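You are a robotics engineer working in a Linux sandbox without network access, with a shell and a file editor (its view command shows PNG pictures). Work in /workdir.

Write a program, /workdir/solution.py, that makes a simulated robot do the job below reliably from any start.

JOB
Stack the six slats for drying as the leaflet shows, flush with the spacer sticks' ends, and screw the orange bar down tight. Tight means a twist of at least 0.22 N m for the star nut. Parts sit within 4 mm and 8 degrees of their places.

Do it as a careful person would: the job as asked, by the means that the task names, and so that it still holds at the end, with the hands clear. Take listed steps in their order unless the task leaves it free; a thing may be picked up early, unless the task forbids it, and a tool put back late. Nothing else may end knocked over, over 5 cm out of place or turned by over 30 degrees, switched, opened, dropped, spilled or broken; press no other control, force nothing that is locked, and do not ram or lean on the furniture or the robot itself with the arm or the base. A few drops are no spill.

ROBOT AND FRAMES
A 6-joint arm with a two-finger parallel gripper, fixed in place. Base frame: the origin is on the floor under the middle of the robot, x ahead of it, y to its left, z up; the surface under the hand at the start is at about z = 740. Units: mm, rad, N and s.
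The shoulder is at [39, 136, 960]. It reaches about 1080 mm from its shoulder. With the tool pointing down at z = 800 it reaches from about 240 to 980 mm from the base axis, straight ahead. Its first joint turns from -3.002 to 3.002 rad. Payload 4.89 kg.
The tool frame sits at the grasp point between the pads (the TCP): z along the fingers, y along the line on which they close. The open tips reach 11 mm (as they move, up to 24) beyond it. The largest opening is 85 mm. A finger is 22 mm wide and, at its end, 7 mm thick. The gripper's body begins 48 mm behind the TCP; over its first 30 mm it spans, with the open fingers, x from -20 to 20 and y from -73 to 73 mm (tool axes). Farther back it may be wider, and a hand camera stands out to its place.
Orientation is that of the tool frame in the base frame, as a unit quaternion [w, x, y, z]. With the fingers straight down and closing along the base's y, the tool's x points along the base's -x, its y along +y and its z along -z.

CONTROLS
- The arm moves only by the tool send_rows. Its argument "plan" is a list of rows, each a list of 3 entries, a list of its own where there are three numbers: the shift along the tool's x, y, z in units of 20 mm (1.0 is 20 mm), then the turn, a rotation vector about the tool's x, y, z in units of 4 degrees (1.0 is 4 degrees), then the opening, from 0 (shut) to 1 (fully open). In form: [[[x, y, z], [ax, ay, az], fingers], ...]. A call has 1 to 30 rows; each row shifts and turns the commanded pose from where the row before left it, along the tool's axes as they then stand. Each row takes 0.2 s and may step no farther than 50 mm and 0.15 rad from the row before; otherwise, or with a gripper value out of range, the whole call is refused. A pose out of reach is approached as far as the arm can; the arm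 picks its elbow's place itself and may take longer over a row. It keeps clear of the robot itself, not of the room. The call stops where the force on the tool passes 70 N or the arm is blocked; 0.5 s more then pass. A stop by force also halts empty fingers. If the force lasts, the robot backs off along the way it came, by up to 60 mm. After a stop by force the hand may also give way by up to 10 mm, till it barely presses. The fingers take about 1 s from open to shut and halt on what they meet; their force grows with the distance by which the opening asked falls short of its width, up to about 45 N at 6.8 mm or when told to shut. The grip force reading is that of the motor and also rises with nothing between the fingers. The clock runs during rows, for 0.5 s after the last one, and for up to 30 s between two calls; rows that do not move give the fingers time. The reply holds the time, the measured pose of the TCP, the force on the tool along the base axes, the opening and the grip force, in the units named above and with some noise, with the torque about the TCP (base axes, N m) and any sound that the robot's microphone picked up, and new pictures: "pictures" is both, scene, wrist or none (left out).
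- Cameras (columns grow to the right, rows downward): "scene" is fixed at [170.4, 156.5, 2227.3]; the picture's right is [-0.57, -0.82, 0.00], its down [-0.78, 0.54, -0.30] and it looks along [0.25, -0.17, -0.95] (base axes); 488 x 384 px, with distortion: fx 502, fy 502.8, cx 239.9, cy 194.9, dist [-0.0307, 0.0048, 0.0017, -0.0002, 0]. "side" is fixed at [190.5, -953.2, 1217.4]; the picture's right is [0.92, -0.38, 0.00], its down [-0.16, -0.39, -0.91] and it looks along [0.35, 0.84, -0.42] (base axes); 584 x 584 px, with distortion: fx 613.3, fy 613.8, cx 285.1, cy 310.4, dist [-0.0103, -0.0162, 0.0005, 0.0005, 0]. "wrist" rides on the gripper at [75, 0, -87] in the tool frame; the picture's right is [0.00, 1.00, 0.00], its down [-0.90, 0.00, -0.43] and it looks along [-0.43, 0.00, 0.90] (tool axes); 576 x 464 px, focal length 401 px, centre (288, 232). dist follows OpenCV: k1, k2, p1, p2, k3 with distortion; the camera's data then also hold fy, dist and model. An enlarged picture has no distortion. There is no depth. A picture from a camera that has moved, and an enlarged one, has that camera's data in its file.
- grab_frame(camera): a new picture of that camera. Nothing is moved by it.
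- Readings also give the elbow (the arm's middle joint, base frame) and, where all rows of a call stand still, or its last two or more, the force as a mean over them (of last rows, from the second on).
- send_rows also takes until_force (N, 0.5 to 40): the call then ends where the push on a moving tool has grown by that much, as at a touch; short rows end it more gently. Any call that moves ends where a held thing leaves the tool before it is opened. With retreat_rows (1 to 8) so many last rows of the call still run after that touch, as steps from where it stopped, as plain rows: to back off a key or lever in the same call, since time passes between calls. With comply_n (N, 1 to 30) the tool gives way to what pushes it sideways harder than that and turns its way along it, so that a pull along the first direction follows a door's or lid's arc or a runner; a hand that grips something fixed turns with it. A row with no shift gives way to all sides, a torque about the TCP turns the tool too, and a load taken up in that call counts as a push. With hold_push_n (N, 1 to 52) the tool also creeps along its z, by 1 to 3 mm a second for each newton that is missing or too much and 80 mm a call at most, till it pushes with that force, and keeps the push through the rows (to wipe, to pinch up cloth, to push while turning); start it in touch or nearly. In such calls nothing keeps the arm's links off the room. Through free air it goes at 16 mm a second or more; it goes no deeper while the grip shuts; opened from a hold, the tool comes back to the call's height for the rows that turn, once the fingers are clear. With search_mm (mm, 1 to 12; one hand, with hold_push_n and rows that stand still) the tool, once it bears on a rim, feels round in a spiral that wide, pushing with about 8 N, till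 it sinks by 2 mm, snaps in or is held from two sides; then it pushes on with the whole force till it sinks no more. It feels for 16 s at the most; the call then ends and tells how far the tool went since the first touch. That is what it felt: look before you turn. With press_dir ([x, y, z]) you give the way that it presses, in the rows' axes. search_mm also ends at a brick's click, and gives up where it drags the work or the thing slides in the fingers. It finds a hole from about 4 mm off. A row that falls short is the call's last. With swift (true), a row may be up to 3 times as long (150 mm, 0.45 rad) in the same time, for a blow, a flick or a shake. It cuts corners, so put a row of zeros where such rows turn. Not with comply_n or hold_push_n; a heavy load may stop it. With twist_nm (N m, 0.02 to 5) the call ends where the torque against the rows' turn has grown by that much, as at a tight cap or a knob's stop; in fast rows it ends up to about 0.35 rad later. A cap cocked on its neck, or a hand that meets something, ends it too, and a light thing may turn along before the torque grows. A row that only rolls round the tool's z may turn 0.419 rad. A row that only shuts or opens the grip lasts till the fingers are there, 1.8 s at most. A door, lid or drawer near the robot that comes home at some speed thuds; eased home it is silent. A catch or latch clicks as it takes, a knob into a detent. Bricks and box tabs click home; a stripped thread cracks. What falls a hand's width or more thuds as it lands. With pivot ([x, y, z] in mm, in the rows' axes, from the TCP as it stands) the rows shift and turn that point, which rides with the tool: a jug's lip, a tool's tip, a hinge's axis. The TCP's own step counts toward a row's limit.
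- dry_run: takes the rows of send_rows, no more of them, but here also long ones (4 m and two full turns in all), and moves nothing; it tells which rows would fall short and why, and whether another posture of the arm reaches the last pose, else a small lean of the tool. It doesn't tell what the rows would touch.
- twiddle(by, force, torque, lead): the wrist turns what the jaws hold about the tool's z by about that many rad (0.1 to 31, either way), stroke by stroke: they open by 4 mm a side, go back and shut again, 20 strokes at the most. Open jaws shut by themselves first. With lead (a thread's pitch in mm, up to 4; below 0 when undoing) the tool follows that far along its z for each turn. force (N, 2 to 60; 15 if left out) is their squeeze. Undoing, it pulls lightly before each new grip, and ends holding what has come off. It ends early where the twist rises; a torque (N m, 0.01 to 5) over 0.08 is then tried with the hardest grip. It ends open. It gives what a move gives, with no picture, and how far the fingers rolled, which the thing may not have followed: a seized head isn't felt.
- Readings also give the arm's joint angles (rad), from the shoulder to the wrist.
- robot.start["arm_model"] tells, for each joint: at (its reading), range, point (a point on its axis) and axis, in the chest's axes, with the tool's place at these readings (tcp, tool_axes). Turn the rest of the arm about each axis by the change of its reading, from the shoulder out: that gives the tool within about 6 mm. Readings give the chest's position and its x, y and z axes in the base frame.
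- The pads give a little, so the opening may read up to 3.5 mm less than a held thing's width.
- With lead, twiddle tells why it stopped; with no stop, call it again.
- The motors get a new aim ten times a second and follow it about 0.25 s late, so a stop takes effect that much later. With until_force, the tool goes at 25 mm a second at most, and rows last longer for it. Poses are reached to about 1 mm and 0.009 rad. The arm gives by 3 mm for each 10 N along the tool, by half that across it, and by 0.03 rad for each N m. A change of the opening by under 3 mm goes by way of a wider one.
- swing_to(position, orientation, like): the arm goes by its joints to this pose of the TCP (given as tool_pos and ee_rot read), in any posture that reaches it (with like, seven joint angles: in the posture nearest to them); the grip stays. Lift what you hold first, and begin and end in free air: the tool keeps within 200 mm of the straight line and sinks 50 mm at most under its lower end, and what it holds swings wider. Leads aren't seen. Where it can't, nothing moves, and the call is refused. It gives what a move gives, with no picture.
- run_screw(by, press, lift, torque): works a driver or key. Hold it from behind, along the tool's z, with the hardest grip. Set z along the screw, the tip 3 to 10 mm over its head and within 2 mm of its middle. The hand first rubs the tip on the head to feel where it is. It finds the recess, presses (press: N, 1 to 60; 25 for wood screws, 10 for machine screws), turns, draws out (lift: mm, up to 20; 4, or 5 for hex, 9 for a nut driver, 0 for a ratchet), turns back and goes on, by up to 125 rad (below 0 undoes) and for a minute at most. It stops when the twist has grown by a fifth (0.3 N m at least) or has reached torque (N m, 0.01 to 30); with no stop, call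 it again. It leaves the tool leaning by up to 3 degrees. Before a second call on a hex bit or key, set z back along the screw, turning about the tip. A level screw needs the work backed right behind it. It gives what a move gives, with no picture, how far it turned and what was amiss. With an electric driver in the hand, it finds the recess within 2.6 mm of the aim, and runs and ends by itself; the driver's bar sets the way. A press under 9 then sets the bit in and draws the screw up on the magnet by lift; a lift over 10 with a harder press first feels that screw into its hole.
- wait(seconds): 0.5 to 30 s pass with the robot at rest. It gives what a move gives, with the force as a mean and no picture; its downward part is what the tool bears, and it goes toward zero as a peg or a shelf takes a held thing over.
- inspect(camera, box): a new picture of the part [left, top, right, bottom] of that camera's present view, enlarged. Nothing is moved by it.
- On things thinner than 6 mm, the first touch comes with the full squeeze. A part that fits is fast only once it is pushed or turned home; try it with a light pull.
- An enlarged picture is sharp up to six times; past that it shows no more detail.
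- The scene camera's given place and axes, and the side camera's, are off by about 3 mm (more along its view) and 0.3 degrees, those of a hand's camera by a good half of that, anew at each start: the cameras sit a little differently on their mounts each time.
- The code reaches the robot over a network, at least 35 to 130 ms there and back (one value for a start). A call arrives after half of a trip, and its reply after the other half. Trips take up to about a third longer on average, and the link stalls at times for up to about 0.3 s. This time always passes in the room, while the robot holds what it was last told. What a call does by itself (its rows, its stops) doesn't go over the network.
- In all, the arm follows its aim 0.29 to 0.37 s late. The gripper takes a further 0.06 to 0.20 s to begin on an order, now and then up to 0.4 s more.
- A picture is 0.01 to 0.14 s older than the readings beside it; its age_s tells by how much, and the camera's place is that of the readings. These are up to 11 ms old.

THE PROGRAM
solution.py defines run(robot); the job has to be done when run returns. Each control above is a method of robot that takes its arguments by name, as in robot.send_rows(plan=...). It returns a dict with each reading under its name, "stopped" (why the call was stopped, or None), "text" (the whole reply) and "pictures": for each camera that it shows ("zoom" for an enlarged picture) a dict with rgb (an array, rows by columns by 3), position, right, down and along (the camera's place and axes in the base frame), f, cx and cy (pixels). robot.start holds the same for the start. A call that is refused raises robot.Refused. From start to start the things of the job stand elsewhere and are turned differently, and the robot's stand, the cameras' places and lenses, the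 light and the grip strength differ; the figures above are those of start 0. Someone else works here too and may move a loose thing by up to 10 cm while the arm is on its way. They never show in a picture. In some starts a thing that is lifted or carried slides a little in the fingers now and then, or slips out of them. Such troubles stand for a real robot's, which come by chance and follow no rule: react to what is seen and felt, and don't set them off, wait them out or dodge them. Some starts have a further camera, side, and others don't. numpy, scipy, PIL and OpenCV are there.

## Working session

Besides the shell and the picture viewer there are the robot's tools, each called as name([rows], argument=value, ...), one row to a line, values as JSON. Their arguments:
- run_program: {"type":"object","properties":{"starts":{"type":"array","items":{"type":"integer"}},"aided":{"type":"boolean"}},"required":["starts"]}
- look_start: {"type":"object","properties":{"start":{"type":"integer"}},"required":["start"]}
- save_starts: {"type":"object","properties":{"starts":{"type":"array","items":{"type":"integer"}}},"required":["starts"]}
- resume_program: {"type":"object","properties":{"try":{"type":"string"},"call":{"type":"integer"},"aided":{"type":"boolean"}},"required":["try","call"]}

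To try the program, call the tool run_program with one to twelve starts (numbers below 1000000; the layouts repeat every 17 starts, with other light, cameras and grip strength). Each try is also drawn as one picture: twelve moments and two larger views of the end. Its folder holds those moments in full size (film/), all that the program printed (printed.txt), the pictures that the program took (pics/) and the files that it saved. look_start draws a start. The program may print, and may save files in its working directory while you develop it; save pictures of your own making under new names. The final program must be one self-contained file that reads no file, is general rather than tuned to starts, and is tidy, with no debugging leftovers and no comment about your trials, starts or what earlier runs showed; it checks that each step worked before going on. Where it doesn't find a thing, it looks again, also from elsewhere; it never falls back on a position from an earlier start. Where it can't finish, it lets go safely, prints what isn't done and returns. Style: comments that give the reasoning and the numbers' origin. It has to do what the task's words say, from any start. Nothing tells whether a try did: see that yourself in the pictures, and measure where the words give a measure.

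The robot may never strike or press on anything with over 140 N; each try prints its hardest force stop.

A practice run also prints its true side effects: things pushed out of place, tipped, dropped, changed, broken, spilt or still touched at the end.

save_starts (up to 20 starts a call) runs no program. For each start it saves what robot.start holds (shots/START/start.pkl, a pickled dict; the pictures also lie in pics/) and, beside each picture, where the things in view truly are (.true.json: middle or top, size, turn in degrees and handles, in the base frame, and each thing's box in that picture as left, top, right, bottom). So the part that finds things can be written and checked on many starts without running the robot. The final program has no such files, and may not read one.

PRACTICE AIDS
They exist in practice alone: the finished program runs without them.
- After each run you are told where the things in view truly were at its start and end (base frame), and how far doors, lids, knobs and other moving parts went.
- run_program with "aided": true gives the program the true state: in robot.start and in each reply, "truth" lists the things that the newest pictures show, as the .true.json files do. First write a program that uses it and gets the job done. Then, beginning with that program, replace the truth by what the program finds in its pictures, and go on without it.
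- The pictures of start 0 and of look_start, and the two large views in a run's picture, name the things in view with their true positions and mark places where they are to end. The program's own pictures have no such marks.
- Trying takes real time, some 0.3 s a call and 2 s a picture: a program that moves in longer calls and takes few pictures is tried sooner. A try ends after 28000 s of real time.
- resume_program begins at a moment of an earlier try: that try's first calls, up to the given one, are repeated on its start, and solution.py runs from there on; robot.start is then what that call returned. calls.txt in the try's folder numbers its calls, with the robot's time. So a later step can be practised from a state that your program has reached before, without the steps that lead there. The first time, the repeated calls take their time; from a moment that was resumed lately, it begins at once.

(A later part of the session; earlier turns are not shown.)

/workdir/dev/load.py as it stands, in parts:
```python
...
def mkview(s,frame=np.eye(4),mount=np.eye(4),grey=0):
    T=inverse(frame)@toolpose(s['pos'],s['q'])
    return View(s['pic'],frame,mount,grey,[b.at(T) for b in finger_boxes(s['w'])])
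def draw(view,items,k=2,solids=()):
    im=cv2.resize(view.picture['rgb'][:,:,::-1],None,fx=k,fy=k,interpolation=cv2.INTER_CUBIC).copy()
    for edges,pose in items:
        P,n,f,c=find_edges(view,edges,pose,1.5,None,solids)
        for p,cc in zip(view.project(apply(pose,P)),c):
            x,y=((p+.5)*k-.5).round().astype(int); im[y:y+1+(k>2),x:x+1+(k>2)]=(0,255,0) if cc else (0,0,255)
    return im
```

```bash
cd /workdir && cat src/b_vision.py && cat dev/load.py dev/t1.py
```

```text
# ------------------------------------------------------------------------------------ vision

class View:
    """A picture, with its camera's pose in the frame that is worked in."""

    def __init__(self, picture, frame=np.eye(4), mount=np.eye(4), grey=0.0, fingers=()):
        self.picture, self.fingers = picture, list(fingers)
        camera = shift(*picture["position"])
        axes = np.column_stack([picture[name] for name in ("right", "down", "along")])
        camera[:3, :3] = Rotation.from_matrix(axes).as_matrix()
        self.camera = inverse(frame) @ camera @ mount
        self.rgb = cv2.GaussianBlur(picture["rgb"].astype(np.float32), (0, 0), 0.6)
        # Logarithms of colour ratios do not change with shade; the 6 tames the grain in the dark.
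        log = np.log(cv2.GaussianBlur(self.rgb, (0, 0), 0.7) + 6)
        self.light = log.mean(axis=2)
        self.warm = log[..., 0] - log[..., 2] - np.float32(grey)
        self.blue = log[..., 2] - log[..., 1]
        self.maps = {}

    def project(self, points, camera=None):
        p = self.picture
        local = apply(inverse(self.camera if camera is None else camera), points)
        depth = np.maximum(local[..., 2], 1.0)
        x, y = local[..., 0] / depth, local[..., 1] / depth
        if p.get("dist") is not None:
            k1, k2, p1, p2, k3 = p["dist"]
            r = np.minimum(x * x + y * y, 2.0)
            s = 1 + k1 * r + k2 * r ** 2 + k3 * r ** 3
            x, y = (x * s + 2 * p1 * x * y + p2 * (r + 2 * x * x),
                    y * s + 2 * p2 * x * y + p1 * (r + 2 * y * y))
        return np.stack([x * p["f"] + p["cx"], y * p.get("fy", p["f"]) + p["cy"]], axis=-1) - 0.5

    def sees(self, points, solids=()):
        pixel = self.project(points)
        seen = ((pixel > 2) & (pixel < np.array(self.light.shape[::-1]) - 3)).all(axis=-1)
        for box in [*self.fingers, *solids]:
            seen[seen] = ~box.hides(self.camera[:3, 3], points[seen])
        return seen

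    def colour_map(self, kind):
        """How much each pixel looks like that kind of part (None: the jig), from 0 to 1.

        Against the grey bench, log(red / blue) is 0.25 to 0.47 on the slats, about 0.62 on the
        sticks, 1.25 on the bar and 0 on the black nuts; log(blue / green) is 0.4 on the jig.
        """
        if kind not in self.maps:
            if kind is None:
                likeness = ramp(self.blue - min(np.median(self.blue), 0.1), 0.12, 0.3)
            elif kind is SLAT:
                likeness = ramp(self.warm, 0.1, 0.26) * ramp(self.warm, 0.62, 0.52)
            elif kind is STICK:
                likeness = ramp(self.warm, 0.25, 0.55) * ramp(self.warm, 1.0, 0.85)
                likeness *= ramp(self.darkness(), 0.1, 0.35)
            elif kind is BAR:
                likeness = ramp(self.warm, 0.65, 0.95)
            else:
                likeness = ramp(np.abs(self.warm), 0.35, 0.2) * ramp(self.darkness(), 0.2, 0.6)
            self.maps[kind] = likeness.astype(np.float32)
        return self.maps[kind]

    def darkness(self):
        """How much darker a pixel is than the bench and slats around it, some 30 mm across."""
        sigma = 30 * self.picture["f"] / max(self.camera[2, 3] - BENCH, 150) / 4
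        weight = ((self.warm > -0.25) & (self.warm < 0.5)).astype(np.float32) + 1e-4
        total, count = (cv2.GaussianBlur(cv2.resize(image, None, fx=0.25, fy=0.25,
                                                    interpolation=cv2.INTER_AREA), (0, 0), sigma)
                        for image in (np.exp(self.light) * weight, weight))
        return cv2.resize(np.log(total / count), self.light.shape[::-1]) - self.light


def sample(image, pixel):
    """The image's values at an array of pixels with two leading axes."""
    return cv2.remap(image, pixel.astype(np.float32), None, cv2.INTER_LINEAR,
                     borderMode=cv2.BORDER_REPLICATE)


def find_edges(view, edges, pose, reach, colour=None, solids=()):
    """Looks across a model's visible edges, up to reach pixels to each side, for the picture's.

    With a colour map only the silhouette is sought, where that colour ends: this is coarse, but
    shadows cannot mislead it. Without, any step in colour counts. Returns the model's points,
    the edges' normals and the pixels found, and which of these are clear steps.
    """
    points = apply(pose, edges[:, 0])
    along, level, side = (edges[:, k] @ pose[:3, :3].T for k in (1, 2, 3))
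    sight = view.camera[:3, 3] - points
    front = [(normal * sight).sum(axis=1) > 0 for normal in (level, side)]
    use = front[0] ^ front[1] if colour is not None else front[0] | front[1]
    use[use] = view.sees(points[use], solids)
    if not use.any():
        return np.zeros((0, 3)), np.zeros((0, 2)), np.zeros((0, 2)), np.zeros(0, bool)
    pixel = view.project(points[use])
    tangent = view.project(points[use] + along[use] / 2) - pixel
    tangent /= np.linalg.norm(tangent, axis=1, keepdims=True) + 1e-9
    normal = tangent[:, ::-1] * [1, -1]
    outward = view.project(points[use] + (level[use] + side[use]) / 2) - pixel
    normal *= np.sign((normal * outward).sum(axis=1, keepdims=True))
    steps = np.arange(-reach - 1, reach + 1.1, 0.5)
    lines = pixel[:, None] + steps[:, None] * normal[:, None]
    image = view.rgb if colour is None else colour
    profile = sum(sample(image, lines + k * tangent[:, None]) for k in (-1, 0, 1)) / 3
    slope = profile[:, :-2] - profile[:, 2:]
    if colour is None:
        strength = np.linalg.norm(slope, axis=2) / (profile.mean(axis=(1, 2))[:, None] + 15)
    else:
        strength = slope
    middle = strength[:, 1:-1]
    peaks = middle * ((middle >= strength[:, :-2]) & (middle >= strength[:, 2:]))
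    best = (peaks * np.exp(-0.5 * (steps[2:-2] / reach) ** 2)).argmax(axis=1)
    rows = np.arange(len(best))
    before, peak, after = (strength[rows, best + k] for k in range(3))
    between = np.clip((after - before) / (2 * (2 * peak - before - after) + 1e-9), -1, 1)
    found = pixel + (steps[2:-2][best] + between / 2)[:, None] * normal
    return edges[use, 0], normal, found, peaks[rows, best] > (0.04 if colour is None else 0.08)


def solve(misses, start, sigma, scale):
    """Robust least squares. The numbers are held near 0 by their sigma; a miss of more than
    scale pixels counts for little."""
    values, sigma = np.array(start, float), np.asarray(sigma, float)
    base = misses(values)
    slopes = np.column_stack([(misses(values + step) - base) / 1e-4
                              for step in np.eye(len(values)) * 1e-4])
    change = np.zeros(len(values))
    for _ in range(6):
        weight = 1 / (1 + ((base + slopes @ change) / scale) ** 2) ** 2
        weighted = slopes.T * weight
        change = -np.linalg.solve(weighted @ slopes + np.diag(sigma ** -2),
                                  weighted @ base + values / sigma ** 2)
    return values + change


# How far a part may be from its expected pose: along its x, y and z, and about them.
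LYING = (20, 20, 0.02, 1e-4, 1e-4, 0.3)
LOOSE = (20, 20, 5, 0.1, 0.1, 0.3)


class Part:
    """A part as it was last seen. Support is the share of its visible edges that the pictures
    bear out, and seen is how many edge samples that rests on."""

    def __init__(self, kind, pose, support=1.0, seen=0):
        self.kind, self.pose, self.support, self.seen = kind, pose, support, seen

    def boxes(self):
        return [box.at(self.pose) for box in self.kind.boxes]


def fit_part(views, kind, pose, sigma=LYING, coarse=(8, 5, 3), fine=(2, 1.5), solids=()):
    """Moves a part's model onto its edges in the views: first its silhouette, then all edges."""
    values = np.zeros(6)
    every_edge = np.concatenate([kind.edges, kind.holes])
    for stage, reach in enumerate([*coarse, *fine]):
        rough = stage < len(coarse)
        found = [find_edges(view, kind.edges if rough else every_edge, pose @ twist(values), reach,
                            view.colour_map(kind) if rough else None, solids) for view in views]

        def misses(trial):
            return np.concatenate([
                ((view.project(apply(pose @ twist(trial), points)) - pixel) * normal).sum(1)[clear]
                for view, (points, normal, pixel, clear) in zip(views, found)])

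        values = solve(misses, values, sigma, reach * 0.6)
    seen = sum(len(clear) for *_, clear in found)
    return Part(kind, pose @ twist(values), (np.abs(misses(values)) < 1).sum() / max(seen, 1), seen)


def top_view(views, maps, xs, ys, z, solids=()):
    """The views' maps laid on a level grid: 1 where they show the colour, -1 where they do not,
    and 0 where nothing is seen. Steep lines of sight count most, as they show no side faces."""
    grid = np.stack([*np.meshgrid(xs, ys), np.full((len(ys), len(xs)), z)], axis=-1)
    total, weights = np.zeros((2, len(ys), len(xs)))
    for view, image in zip(views, maps):
        sight = view.camera[:3, 3] - grid
        weight = view.sees(grid, solids) * (sight[..., 2] / np.linalg.norm(sight, axis=-1)) ** 6
        total += weight * (2 * sample(image, view.project(grid)) - 1)
        weights += weight
    return (total / (weights + 1e-6)).astype(np.float32)


def match_outline(evidence, outline, cell, period, count, least):
    """Places where the outline is filled with the colour and a 6 mm band round it is not.
    Yields (column, row, yaw, score), best first; a perfect match scores 1."""
    radius = np.linalg.norm(outline, axis=1).max()
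    half = int((radius + 10) / cell)
    best, best_yaw = np.full(evidence.shape, -1.0), np.zeros(evidence.shape)

    def filled(shape, yaw, centre):
        corners = apply(turn(z=yaw), np.pad(outline, ((0, 0), (0, 1))))[:, :2] / cell + centre
        return cv2.fillPoly(np.zeros(shape, np.uint8), [np.int32(corners * 16)], 1, shift=4)

    for yaw in np.linspace(0, period, int(period * radius / 7) + 3, endpoint=False):
        inside = filled((2 * half + 1,) * 2, yaw, half)
        gap = cv2.distanceTransform(1 - inside, cv2.DIST_L2, 3) * cell
        band = (gap > 2) & (gap < 8.1)
        kernel = 0.6 * inside / inside.sum() - 0.4 * band / band.sum()
        score = cv2.filter2D(evidence, -1, np.float32(kernel), borderType=cv2.BORDER_CONSTANT)
        best_yaw[score > best] = yaw
        best = np.maximum(best, score)
    for _ in range(count):
        row, column = np.unravel_index(best.argmax(), best.shape)
        if best[row, column] < least:
            return
        yield column, row, best_yaw[row, column], best[row, column]
        taken = filled(best.shape, best_yaw[row, column], [column, row])
        best[cv2.distanceTransform(1 - taken, cv2.DIST_L2, 3) * cell < 10] = -1


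def find_parts(views, kind, xs, ys, solids, count):
    """The parts of one kind that lie on the bench within these limits."""
    cell = 3.0 if kind in (SLAT, BAR) else 2.0
    xs = np.arange(max(xs[0], BENCH_X[0]), min(xs[1], BENCH_X[1]), cell)
    ys = np.arange(max(ys[0], BENCH_Y[0]), min(ys[1], BENCH_Y[1]), cell)
    evidence = top_view(views, [view.colour_map(kind) for view in views], xs, ys,
                        BENCH + kind.height - 4, solids)
    parts = []
    for column, row, yaw, score in match_outline(evidence, kind.outline, cell, kind.period,
                                                 count + 2, 0.35):
        part = fit_part(views, kind, flat(xs[column], ys[row], BENCH, yaw), solids=solids)
        part.score = score
        if all(apart(part.pose, other.pose) > kind.grip * 0.8 for other in parts):
            parts.append(part)
    return parts


def spot_jig(view):
    """The jig's rough frame from its blue plate, and how fully the plate is seen (0 to 1)."""
    xs, ys = np.arange(-300, 1200, 4.0), np.arange(-1200, 1200, 4.0)
    evidence = top_view([view], [view.colour_map(None)], xs, ys, BENCH + 8)
    for column, row, yaw, score in match_outline(evidence, rectangle(-135, 135, -78, 78), 4.0,
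                                                 np.pi, 1, 0.0):
        frame = flat(xs[column], ys[row], 0, yaw)
        return frame if frame[:2, 1] @ frame[:2, 3] > 0 else frame @ turn(z=np.pi), score
    return None, 0.0


def fit_jig(views, frame, mount_sigma, reaches=(12, 8, 5, 3, 2, 1.5, 1.5)):
    """The jig's frame and the error in the hand camera's mounting, fitted together.

    Seen from several sides and heights the two come apart, since only the mounting's error
    turns with the hand. Returns the frame, the mounting's correction and the edges' support.
    """
    values = np.zeros(9)
    given = [view.camera for view in views]

    def cameras(trial):
        to_jig = inverse(frame @ flat(trial[0], trial[1], 0, trial[2]))
        return [to_jig @ camera @ twist(trial[3:]) for camera in given]

    for reach in reaches:
        found = []
        for view, camera in zip(views, cameras(values)):
            view.camera = camera
            # The plate's outline against the bench is the safe guide while the fit is far off.
            rough = reach > 3
            edges = JIG_EDGES[JIG_EDGES[:, 0, 2] < BENCH + 5] if rough else JIG_EDGES
            found.append(find_edges(view, edges, np.eye(4), reach,
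                                    view.colour_map(None) if rough else None, JIG_SOLIDS))

        def misses(trial):
            return np.concatenate([((view.project(points, camera) - pixel) * normal).sum(1)[clear]
                                   for view, camera, (points, normal, pixel, clear)
                                   in zip(views, cameras(trial), found)])

        values = solve(misses, values, [50, 50, 0.3, *mount_sigma], reach * 0.6)
    for view, camera in zip(views, given):
        view.camera = camera
    support = (np.abs(misses(values)) < 1).sum() / max(1, sum(len(f[3]) for f in found))
    return frame @ flat(values[0], values[1], 0, values[2]), twist(values[3:]), support
import glob,pickle,time,sys
np_=None
for f in sorted(glob.glob('/workdir/src/*.py')): exec(compile(open(f).read(),f,'exec'))
np.set_printoptions(suppress=True,precision=2,linewidth=200)
def toolpose(pos,q):
    T=shift(*pos); T[:3,:3]=Rotation.from_quat([*q[1:],q[0]]).as_matrix(); return T
def mkview(s,frame=np.eye(4),mount=np.eye(4),grey=0):
    T=inverse(frame)@toolpose(s['pos'],s['q'])
    return View(s['pic'],frame,mount,grey,[b.at(T) for b in finger_boxes(s['w'])])
def draw(view,items,k=2,solids=()):
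    im=cv2.resize(view.picture['rgb'][:,:,::-1],None,fx=k,fy=k,interpolation=cv2.INTER_CUBIC).copy()
    for edges,pose in items:
        P,n,f,c=find_edges(view,edges,pose,1.5,None,solids)
        for p,cc in zip(view.project(apply(pose,P)),c):
            x,y=((p+.5)*k-.5).round().astype(int); im[y:y+1+(k>2),x:x+1+(k>2)]=(0,255,0) if cc else (0,0,255)
    return im
exec(open('/workdir/dev/load.py').read())
for i in range(17):
    t=time.time(); f,s=spot_jig(View(pickle.load(open(f'/workdir/shots/{i}/start.pkl','rb'))['pictures']['scene'])); print(i,f[:2,3],round(np.degrees(heading(f))),round(s,2),end=' | ')
print(time.time()-t)
CAL={}
for i in (0,3,4,5,8,11,14,15):
    D=pickle.load(open(f'/workdir/runs/009_start{i}/S.pkl','rb')); S={s['tag']:s for s in D['S']}
    t=time.time()
    f0,sc=spot_jig(mkview(S['b0']))
    f1,_,su=fit_jig([mkview(S['b0'])],f0,[1e-3]*3+[1e-6]*3)
    V=[mkview(S[k]) for k in ('b0','b1','b2','b3','b4')]
    f,m,sup=fit_jig(V,f1,[1]*3+[0.002]*3)
    print(i,round(sc,2),round(su,2),f0[:2,3],f1[:2,3],f[:2,3],round(np.degrees(heading(f)),2),m[:3,3],np.degrees(rotvec(m)),round(sup,2),round(time.time()-t,1))
    CAL[i]=f,m
    if i==4: cv2.imwrite('/workdir/dev/a.png',np.hstack([draw(mkview(S[k],f,m),[(JIG_EDGES,np.eye(4))],2,JIG_SOLIDS)[:760,100:1050] for k in ('b1','b3')]))
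pickle.dump(CAL,open('/workdir/dev/cal.pkl','wb'))
```

```bash
cd /workdir && cat dev/lib.py dev/e5.py; ls runs/009_start0 | head; nproc; free -g
```

```text
import numpy as np, cv2, pickle
from scipy.spatial.transform import Rotation as Rot
def quatR(q): return Rot.from_quat([q[1],q[2],q[3],q[0]]).as_matrix()
def Rquat(R):
    q=Rot.from_matrix(R).as_quat(); return [float(q[3]),float(q[0]),float(q[1]),float(q[2])]
def down(yaw,pitch=0):
    # yaw: direction of the tool's -x
    c,s=np.cos(yaw),np.sin(yaw)
    R=np.array([[-c,-s,0],[-s,c,0],[0,0,-1.]])
    return R@Rot.from_rotvec([0,pitch,0]).as_matrix()
def ray(p,u,v):
    x=(u-p['cx'])/p['f']; y=(v-p['cy'])/p.get('fy',p['f'])
    if 'dist' in p:
        x,y=cv2.undistortPoints(np.array([[[x,y]]],float),np.eye(3),np.array(p['dist'],float))[0,0]
    return np.array(p['right'])*x+np.array(p['down'])*y+np.array(p['along'])
def onz(p,u,v,z):
    d=ray(p,u,v); o=np.array(p['position']); return o+d*(z-o[2])/d[2]
def proj(p,X):
    d=np.atleast_2d(X)-np.array(p['position']); z=d@p['along']
    return np.c_[d@p['right']/z*p['f']+p['cx'], d@p['down']/z*p.get('fy',p['f'])+p['cy']]
class Arm:
    def __init__(s,robot):
        s.r=robot; s.last=robot.start; s.p=np.array(s.last['tool_pos']); s.R=quatR(s.last['ee_rot']); s.g=1.0
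    def sync(s):
        s.p=np.array(s.last['tool_pos']); s.R=quatR(s.last['ee_rot'])
    def rows(s,p,R,step=45,g=None):
        if g is not None: s.g=g
        d=np.array(p)-s.p; rv=Rot.from_matrix(s.R.T@R).as_rotvec()
        n=int(max(1,np.ceil(np.linalg.norm(d)/step),np.ceil(np.linalg.norm(rv)/0.14)))
        out=[]
        for i in range(n):
            out.append([(s.R.T@d/n/20).tolist(),(rv/n/np.radians(4)).tolist(),s.g])
            s.R=s.R@Rot.from_rotvec(rv/n).as_matrix()
        s.p=np.array(p,float)
        return out
    def go(s,p,R=None,step=45,g=None,still=0,**k):
        rows=s.rows(p,s.R if R is None else R,step,g)+[[[0,0,0],[0,0,0],s.g]]*still
        while rows:
            kk=dict(k)
            if len(rows)>30: kk.pop('pictures',None)
            s.last=s.r.send_rows(plan=rows[:30],**kk); rows=rows[30:]
            if s.last['stopped']: print('STOP',s.last['stopped']); s.sync(); break
        return s.last
    def err(s):
        return np.round(np.array(s.last['tool_pos'])-s.p,1), np.round(Rot.from_matrix(quatR(s.last['ee_rot'])@s.R.T).as_rotvec(),4)
def projd(p,X):
    d=X-np.array(p['position']); z=d@p['along']; x=d@p['right']/z; y=d@p['down']/z
    if 'dist' in p:
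        k1,k2,p1,p2,k3=p['dist']; r=x*x+y*y; s=1+k1*r+k2*r*r+k3*r**3
        x,y=x*s+2*p1*x*y+p2*(r+2*x*x), y*s+p1*(r+2*y*y)+2*p2*x*y
    return np.stack([x*p['f']+p['cx'],y*p.get('fy',p['f'])+p['cy']],-1).astype(np.float32)
def coarse(p):
    gx,gy=np.meshgrid(np.arange(-200,1200,3),np.arange(-1100,1100,3))
    im=np.log(cv2.GaussianBlur(p['rgb'],(0,0),1)+6.); f=(im[...,2]-im[...,1]); f-=np.median(f)
    t=cv2.remap(f.astype(np.float32),projd(p,np.stack([gx,gy,gx*0+748.],-1)),None,cv2.INTER_LINEAR)
    m=cv2.morphologyEx((t>0.22).astype(np.uint8),cv2.MORPH_OPEN,np.ones((3,3)))
    c=max(cv2.findContours(m,0,1)[0],key=cv2.contourArea)
    (x,y),(w,h),a=cv2.minAreaRect(c)
    if w<h: w,h,a=h,w,a+90
    C=np.array([-200+3*x,-1100+3*y]); b=np.radians(a+90)
    if np.cos(b)*C[0]+np.sin(b)*C[1]<0: b+=np.pi
    b=(b+np.pi)%(2*np.pi)-np.pi
    return C,b,w*3,h*3
def run(robot):
    a=Arm(robot); S=[]
    C,beta,w,h=coarse(robot.start['pictures']['scene']); print(C,np.degrees(beta),w,h)
    if w<250 or h<135:
        a.go([300,-350,1080]); C,beta,w,h=coarse(robot.grab_frame(camera='scene')['pictures']['scene']); print(C,np.degrees(beta),w,h)
    eY=np.array([np.cos(beta),np.sin(beta)]); eX=np.array([eY[1],-eY[0]])
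    def B(x,y): return C+eX*x+eY*y
    def at(tag,xy,z,yaw,g=1):
        xy=np.array(xy,float); d=xy-[60,0]; rmax=np.sqrt(800**2-(z+242-960)**2)+100
        if np.linalg.norm(d)>rmax: xy=[60,0]+d*rmax/np.linalg.norm(d)
        r=a.go([*xy,z],down(yaw),g=g,still=1,pictures='wrist')
        S.append(dict(tag=tag,pic=r['pictures']['wrist'],pos=r['tool_pos'],q=r['ee_rot'],w=r['width'],truth=r.get('truth')))
    at('b0',B(0,-60),1060,beta)
    at('s0',B(-270,-195),1060,beta); at('s1',B(-290,40),1060,beta); at('s2',B(380,40),1060,beta); at('s3',B(450,-195),1060,beta); at('s4',B(90,-195),1060,beta)
    at('b1',B(0,-15),940,beta); at('b2',B(-45,0),960,beta-np.pi/2); at('b3',B(45,0),960,beta+np.pi/2); at('b4',B(0,-100),920,beta)
    T={}
    for s in S:
        for t in s['truth']: T[(t['name'],tuple(t['centre']))]=t
    for name,k,back,z in (('fresh sawn slat',2,115,880),('spacer stick',2,70,840),('press bar',1,100,900),('star nut',2,35,840)):
        L=[t for kk,t in T.items() if kk[0]==name and (np.array(t['centre'][:2])-C)@eX>-380 and (np.array(t['centre'][:2])-C)@eY<150][:k]
        for t in L:
            y=np.radians(t['yaw']); y=(y-beta+np.pi/2)%np.pi-np.pi/2+beta; e=np.array([np.cos(y),np.sin(y)])
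            xy=np.array(t['centre'][:2])+e*(75-back); l=(xy-C)@eX,(xy-C)@eY
            a.go([*a.p[:2],920]); a.go([*xy,920],down(y))
            at(name.split()[-1],xy,z if abs(l[0])>230 or abs(l[1])>170 else max(z,885),y)
    pickle.dump(dict(S=S,C=C,beta=beta,T=list(T.values()),scene=robot.start['pictures']['scene']),open('S.pkl','wb'))
S.pkl
calls.txt
film
film.png
pics
printed.txt
solution.py
2
               total        used        free      shared  buff/cache   available
Mem:               3           0           3           0           0           3
Swap:              0           0           0
```

View /workdir/dev/a.png

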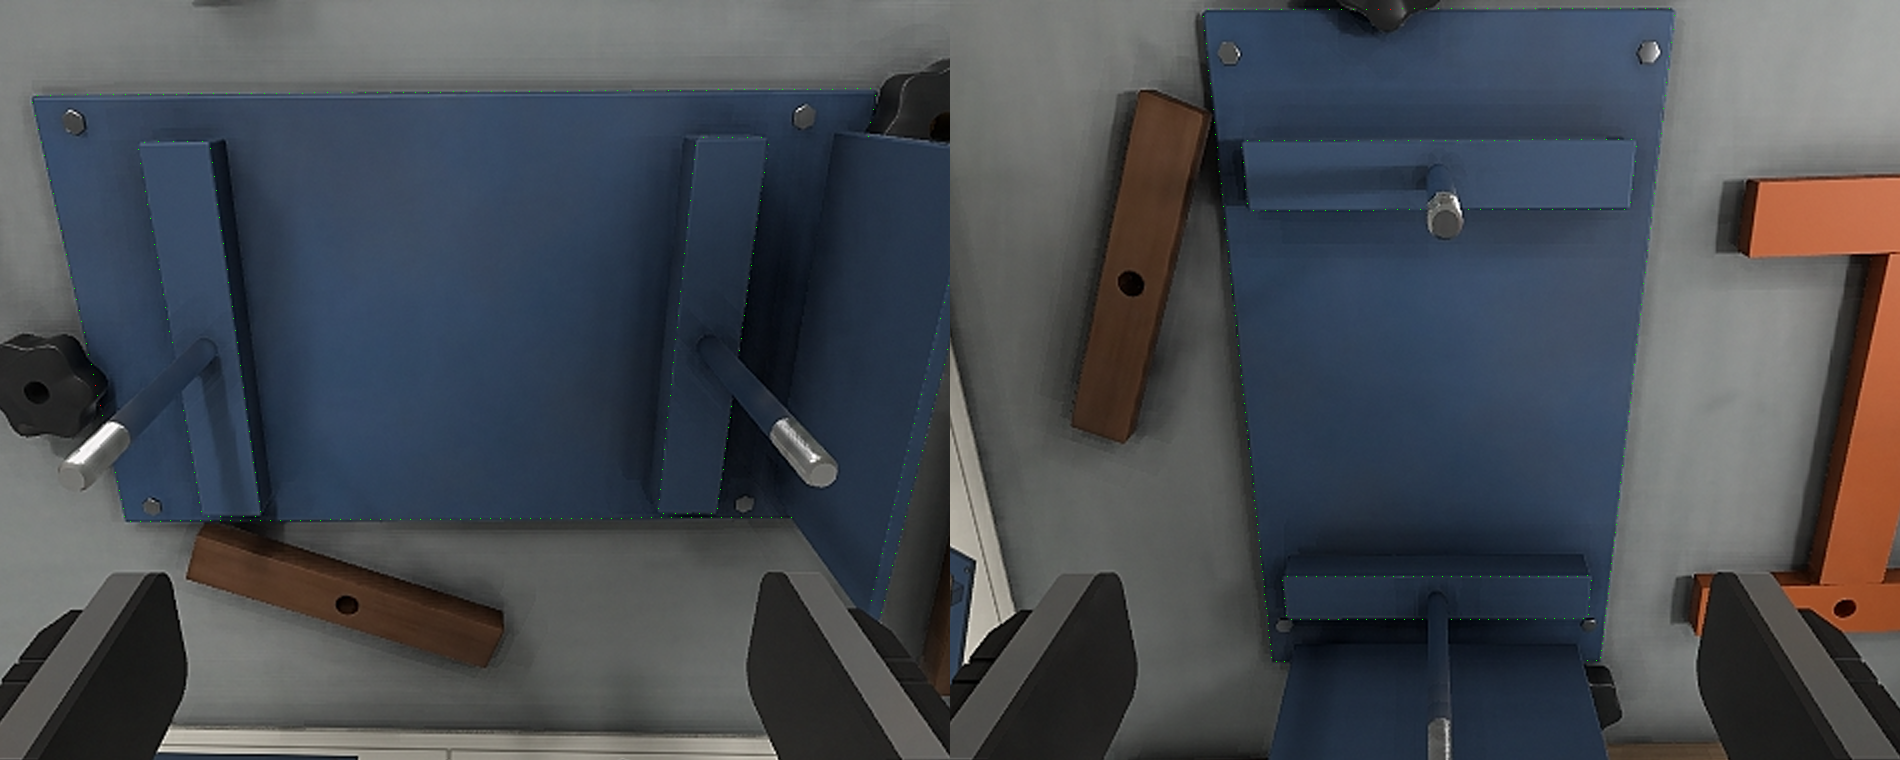

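View /workdir/start0/pics/000_scene.png

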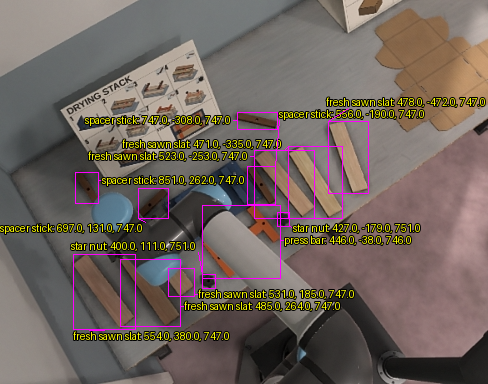

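```bash
cd /workdir && cat > dev/t1b.py <<'E'
exec(open('/workdir/dev/load.py').read())
CAL=pickle.load(open('/workdir/dev/cal.pkl','rb'))
ims=[]
for i in (0,8,11):
    D=pickle.load(open(f'/workdir/runs/009_start{i}/S.pkl','rb')); S={s['tag']:s for s in D['S']}
    f,m=CAL[i]
    ims.append(np.hstack([draw(mkview(S[k],f,m),[(JIG_EDGES,np.eye(4))],1,JIG_SOLIDS) for k in ('b0','b1','b3')]))
cv2.imwrite('/workdir/dev/a.png',np.vstack(ims))
E
python3 dev/t1b.py; python3 dev/t1.py
```

```text
0 [596. -36.] -95 0.14 | 1 [376. 612.] -45 0.63 | 2 [ 676. -236.] -135 0.75 | 3 [556. 508.] -45 0.75 | 4 [560. 440.] -45 0.65 | 5 [588. 400.] -45 0.68 | 6 [592. 404.] -45 0.71 | 7 [584. 396.] -48 0.62 | 8 [548. 360.] -45 0.66 | 9 [656. -60.] -90 0.62 | 10 [592. 548.] -45 0.62 | 11 [560. 444.] -45 0.7 | 12 [592. 480.] -45 0.72 | 13 [548. 432.] -45 0.66 | 14 [624. 432.] -45 0.68 | 15 [ 400. -520.] -135 0.67 | 16 [552. 504.] -45 0.7 | 0.5855774879455566
0 0.69 0.5 [600. -12.] [600.53 -19.32] [600.21 -20.93] -90.1 [-1.3 -0.1  0.8] [0.08 0.   0.16] 0.4 0.8
3 0.65 0.72 [552. 508.] [554.4  503.16] [554.97 505.16] -44.99 [-0.56  2.32 -2.25] [0.02 0.11 0.02] 0.9 0.8
4 0.69 0.95 [548. 432.] [553.37 432.28] [555.01 434.95] -44.88 [1.27 2.39 0.91] [-0.06 -0.07  0.04] 0.89 0.9
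5 0.7 0.67 [584. 400.] [587.75 399.14] [590.11 399.13] -45.01 [-0.51  1.6  -2.43] [-0.07 -0.06  0.02] 0.91 0.8
8 0.71 0.49 [544. 380.] [544.5  376.27] [544.78 373.91] -45.28 [-0.2   0.76 -2.4 ] [ 0.24 -0.    0.1 ] 0.42 0.8
11 0.69 0.44 [544. 448.] [544.08 444.79] [546.79 444.06] -44.97 [ 0.64  2.31 -1.83] [ 0.07  0.02 -0.01] 0.41 0.8
14 0.7 0.89 [624. 436.] [625.49 432.88] [625.64 435.19] -44.86 [1.2  2.09 0.04] [ 0.03  0.06 -0.08] 0.87 0.8
15 0.71 0.87 [ 400. -516.] [ 398.96 -516.98] [ 398.82 -519.89] -135.1 [-1.14  1.35  2.26] [ 0.02 -0.16  0.08] 0.89 0.8
```

View /workdir/dev/a.png

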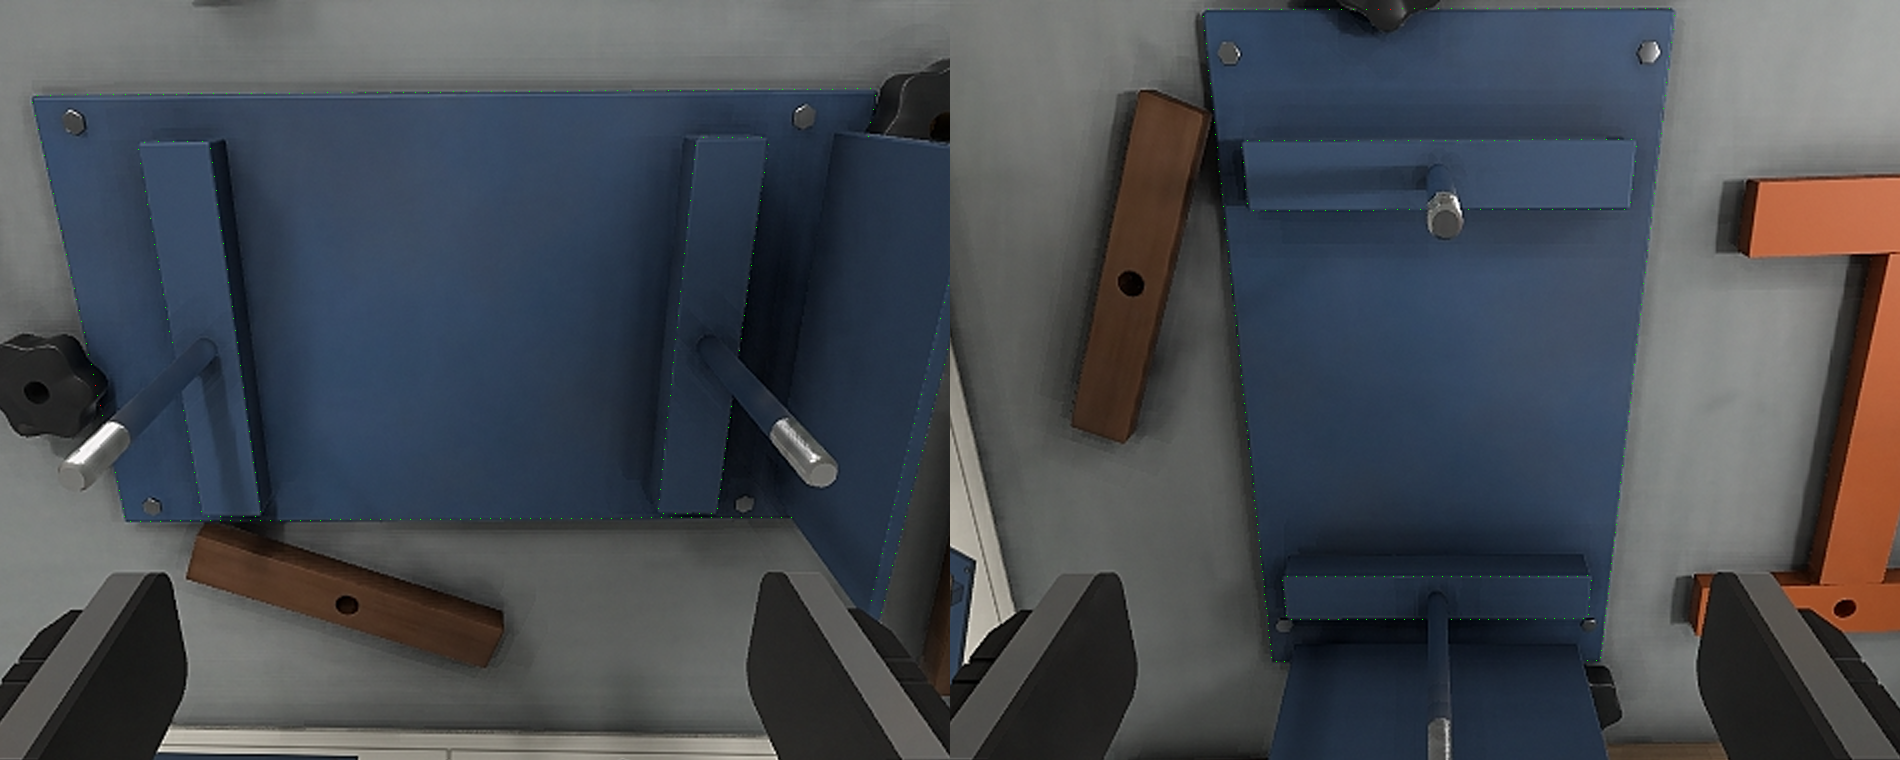

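```bash
cd /workdir && python3 dev/t1b.py
```

```text
(no output)
```

View /workdir/dev/a.png

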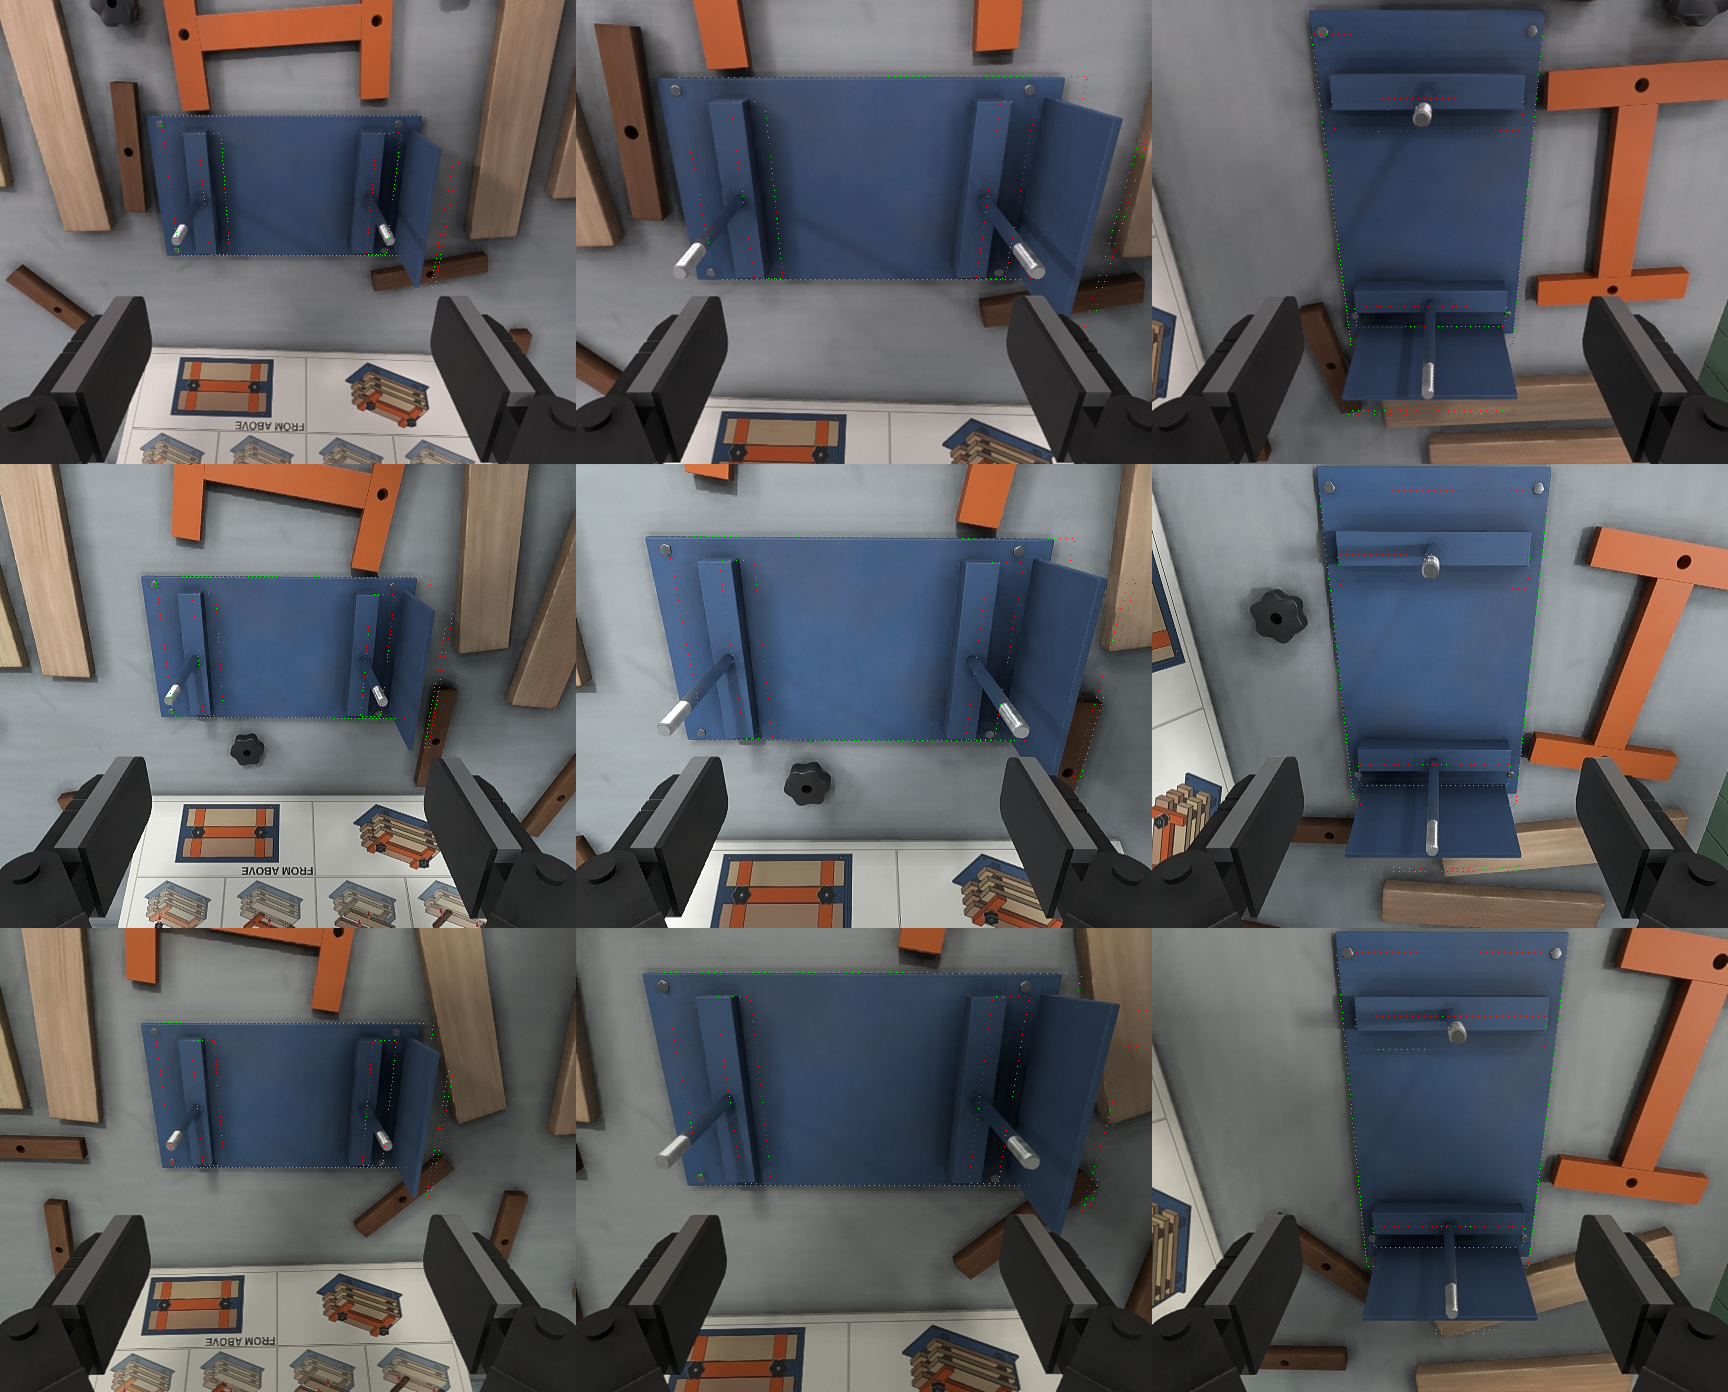

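```bash
cd /workdir && cat > dev/t2.py <<'E'
exec(open('/workdir/dev/load.py').read())
import json
S=pickle.load(open('/workdir/shots/0/start.pkl','rb'))
print([k for k in S]); print(S['arm_model'])
for i in range(17):
    S=pickle.load(open(f'/workdir/shots/{i}/start.pkl','rb'))
    print(i,S['chest position'],S['tool_pos'],S['ee_rot'],S['joint angles'],S['arm_model']['joints'][1]['point'] if 'joints' in S['arm_model'] else '')
print(json.load(open(glob.glob('/workdir/shots/1/*scene.true.json')[0] if glob.glob('/workdir/shots/1/*scene.true.json') else glob.glob('/workdir/shots/1/pics/*scene.true.json')[0])) if 0 else glob.glob('/workdir/shots/1/**',recursive=True))
D=pickle.load(open(f'/workdir/runs/009_start4/S.pkl','rb')); print(D['T'][0]); print([(t['name'],t['size']) for t in D['T']])
E
python3 dev/t2.py
```

```text
['stopped', 'text', 't', 'tool_pos', 'ee_rot', 'wrist_force', 'ft_torque', 'width', 'grasp_force', 'joint angles', 'elbow', 'chest position', 'chest axes', 'pictures', 'arm_model']
{'at': [0.15341, 0.01518, 0.0, 1.79751, 1.8127, 1.5708, 0.15376], 'range': [[-2.96706, 2.96706], [-1.65806, 1.95477], [0.0, 0.0], [0.03491, 2.86234], [-1.15192, 4.76475], [-2.96706, 2.96706], [-3.05433, 3.05433]], 'point': [[60.0, 0.0, 0.0], [38.9, 136.4, 0.0], [38.9, 136.4, 0.0], [65.3, 7.9, 425.0], [441.4, 66.1, 331.1], [422.0, 191.6, 331.1], [520.8, 206.9, 231.1]], 'axis': [[0.0, 0.0, 1.0], [-0.1528, 0.9883, 0.0], [0.0, 0.0, 0.0], [-0.1528, 0.9883, 0.0], [0.1528, -0.9883, 0.0], [-0.9883, -0.1528, -0.0001], [0.0001, 0.0, -1.0]], 'slides': [False, False, False, False, False, False, False], 'tcp': [520.8, 206.9, 89.1], 'tool_axes': [[-1.0, 0.0004, -0.0001], [0.0004, 1.0, 0.0], [0.0001, 0.0, -1.0]]}
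0 [-0.1, 0.2, 960.1] [521.0, 206.8, 1049.1] [0.0, 0.0, 1.0, 0.0] [0.154, 0.016, 0.0, 1.798, 1.813, 1.571, 0.154] 
1 [0.1, 0.1, 959.8] [432.1, 437.7, 1039.4] [0.0, 0.0, 1.0, 0.0] [0.63, 0.187, 0.0, 1.634, 1.819, 1.571, 0.63] 
2 [-0.2, 0.0, 960.1] [216.5, -385.9, 1099.3] [0.0, 0.0, 1.0, 0.0] [-1.513, -0.229, 0.0, 1.883, 1.655, 1.571, -1.513] 
3 [0.0, 0.0, 960.2] [45.8, 445.3, 1124.0] [0.0, 0.0, 1.0, 0.0] [1.297, -0.157, 0.0, 1.763, 1.606, 1.571, 1.297] 
4 [0.1, 0.0, 960.0] [403.8, 476.6, 1111.8] [0.0, 0.0, 1.0, 0.0] [0.716, 0.192, 0.0, 1.438, 1.63, 1.571, 0.716] 
5 [-0.0, 0.0, 959.8] [548.0, -117.7, 1120.0] [0.0, 0.0, 1.0, 0.0] [-0.508, -0.017, 0.0, 1.648, 1.63, 1.571, -0.508] 
6 [0.1, 0.0, 959.8] [122.4, 458.0, 1044.6] [0.0, 0.0, 1.0, 0.0] [1.141, -0.089, 0.0, 1.908, 1.82, 1.571, 1.141] 
7 [0.1, -0.0, 959.9] [522.1, 204.0, 1086.6] [0.0, 0.0, 1.0, 0.0] [0.147, -0.002, 0.0, 1.717, 1.716, 1.571, 0.147] 
8 [0.0, 0.1, 960.1] [264.7, 547.7, 1076.6] [0.0, 0.0, 1.0, 0.0] [0.981, 0.194, 0.0, 1.527, 1.721, 1.571, 0.981] 
9 [-0.0, -0.0, 960.3] [611.9, 107.6, 1071.6] [0.0, 0.001, 1.0, 0.0] [-0.047, 0.141, 0.0, 1.6, 1.742, 1.571, -0.047] 
10 [0.1, 0.0, 959.9] [69.9, 547.1, 1120.1] [0.0, 0.0, 1.0, 0.0] [1.306, 0.093, 0.0, 1.532, 1.625, 1.571, 1.306] 
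11 [0.0, -0.1, 960.1] [232.0, 379.2, 1083.2] [0.0, 0.0, 1.0, 0.0] [0.817, -0.225, 0.0, 1.922, 1.696, 1.571, 0.817] 
12 [-0.1, -0.2, 960.0] [535.6, 164.4, 1081.5] [0.0, 0.0, 1.0, 0.0] [0.063, -0.005, 0.0, 1.733, 1.728, 1.571, 0.063] 
13 [0.1, -0.1, 959.8] [517.4, 162.9, 1074.4] [0.0, 0.0, 1.0, 0.0] [0.063, -0.045, 0.0, 1.791, 1.745, 1.571, 0.063] 
14 [0.2, -0.0, 959.9] [553.7, -85.8, 1098.9] [0.0, 0.0, 1.0, 0.0] [-0.443, -0.016, 0.0, 1.698, 1.682, 1.571, -0.443] 
15 [-0.1, 0.0, 960.1] [204.0, -517.2, 1053.2] [0.0, 0.0, 1.0, 0.0] [-1.552, 0.089, 0.0, 1.709, 1.798, 1.571, -1.552] 
16 [0.2, -0.0, 959.9] [203.8, 491.2, 1059.1] [0.0, 0.0, 1.0, 0.0] [1.021, 0.026, 0.0, 1.759, 1.785, 1.571, 1.021] 
['/workdir/shots/1/', '/workdir/shots/1/start.pkl', '/workdir/shots/1/pics', '/workdir/shots/1/pics/000_wrist.true.json', '/workdir/shots/1/pics/000_scene.png', '/workdir/shots/1/pics/000_side.true.json', '/workdir/shots/1/pics/000_wrist.json', '/workdir/shots/1/pics/000_scene.json', '/workdir/shots/1/pics/000_scene.true.json', '/workdir/shots/1/pics/000_wrist.png', '/workdir/shots/1/pics/000_side.json', '/workdir/shots/1/pics/000_side.png']
{'name': 'fresh sawn slat', 'centre': [329.0, 513.0, 747.0], 'size': [240.0, 50.0, 15.0], 'yaw': 46.0, 'tilt': 0, 'foot_top_z': [740.0, 755.0]}Traceback (most recent call last):
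  File "/workdir/dev/t2.py", line 9, in <module>
    D=pickle.load(open(f'/workdir/runs/009_start4/S.pkl','rb')); print(D['T'][0]); print([(t['name'],t['size']) for t in D['T']])
                                                                                                     ~^^^^^^^^
KeyError: 'size'
```

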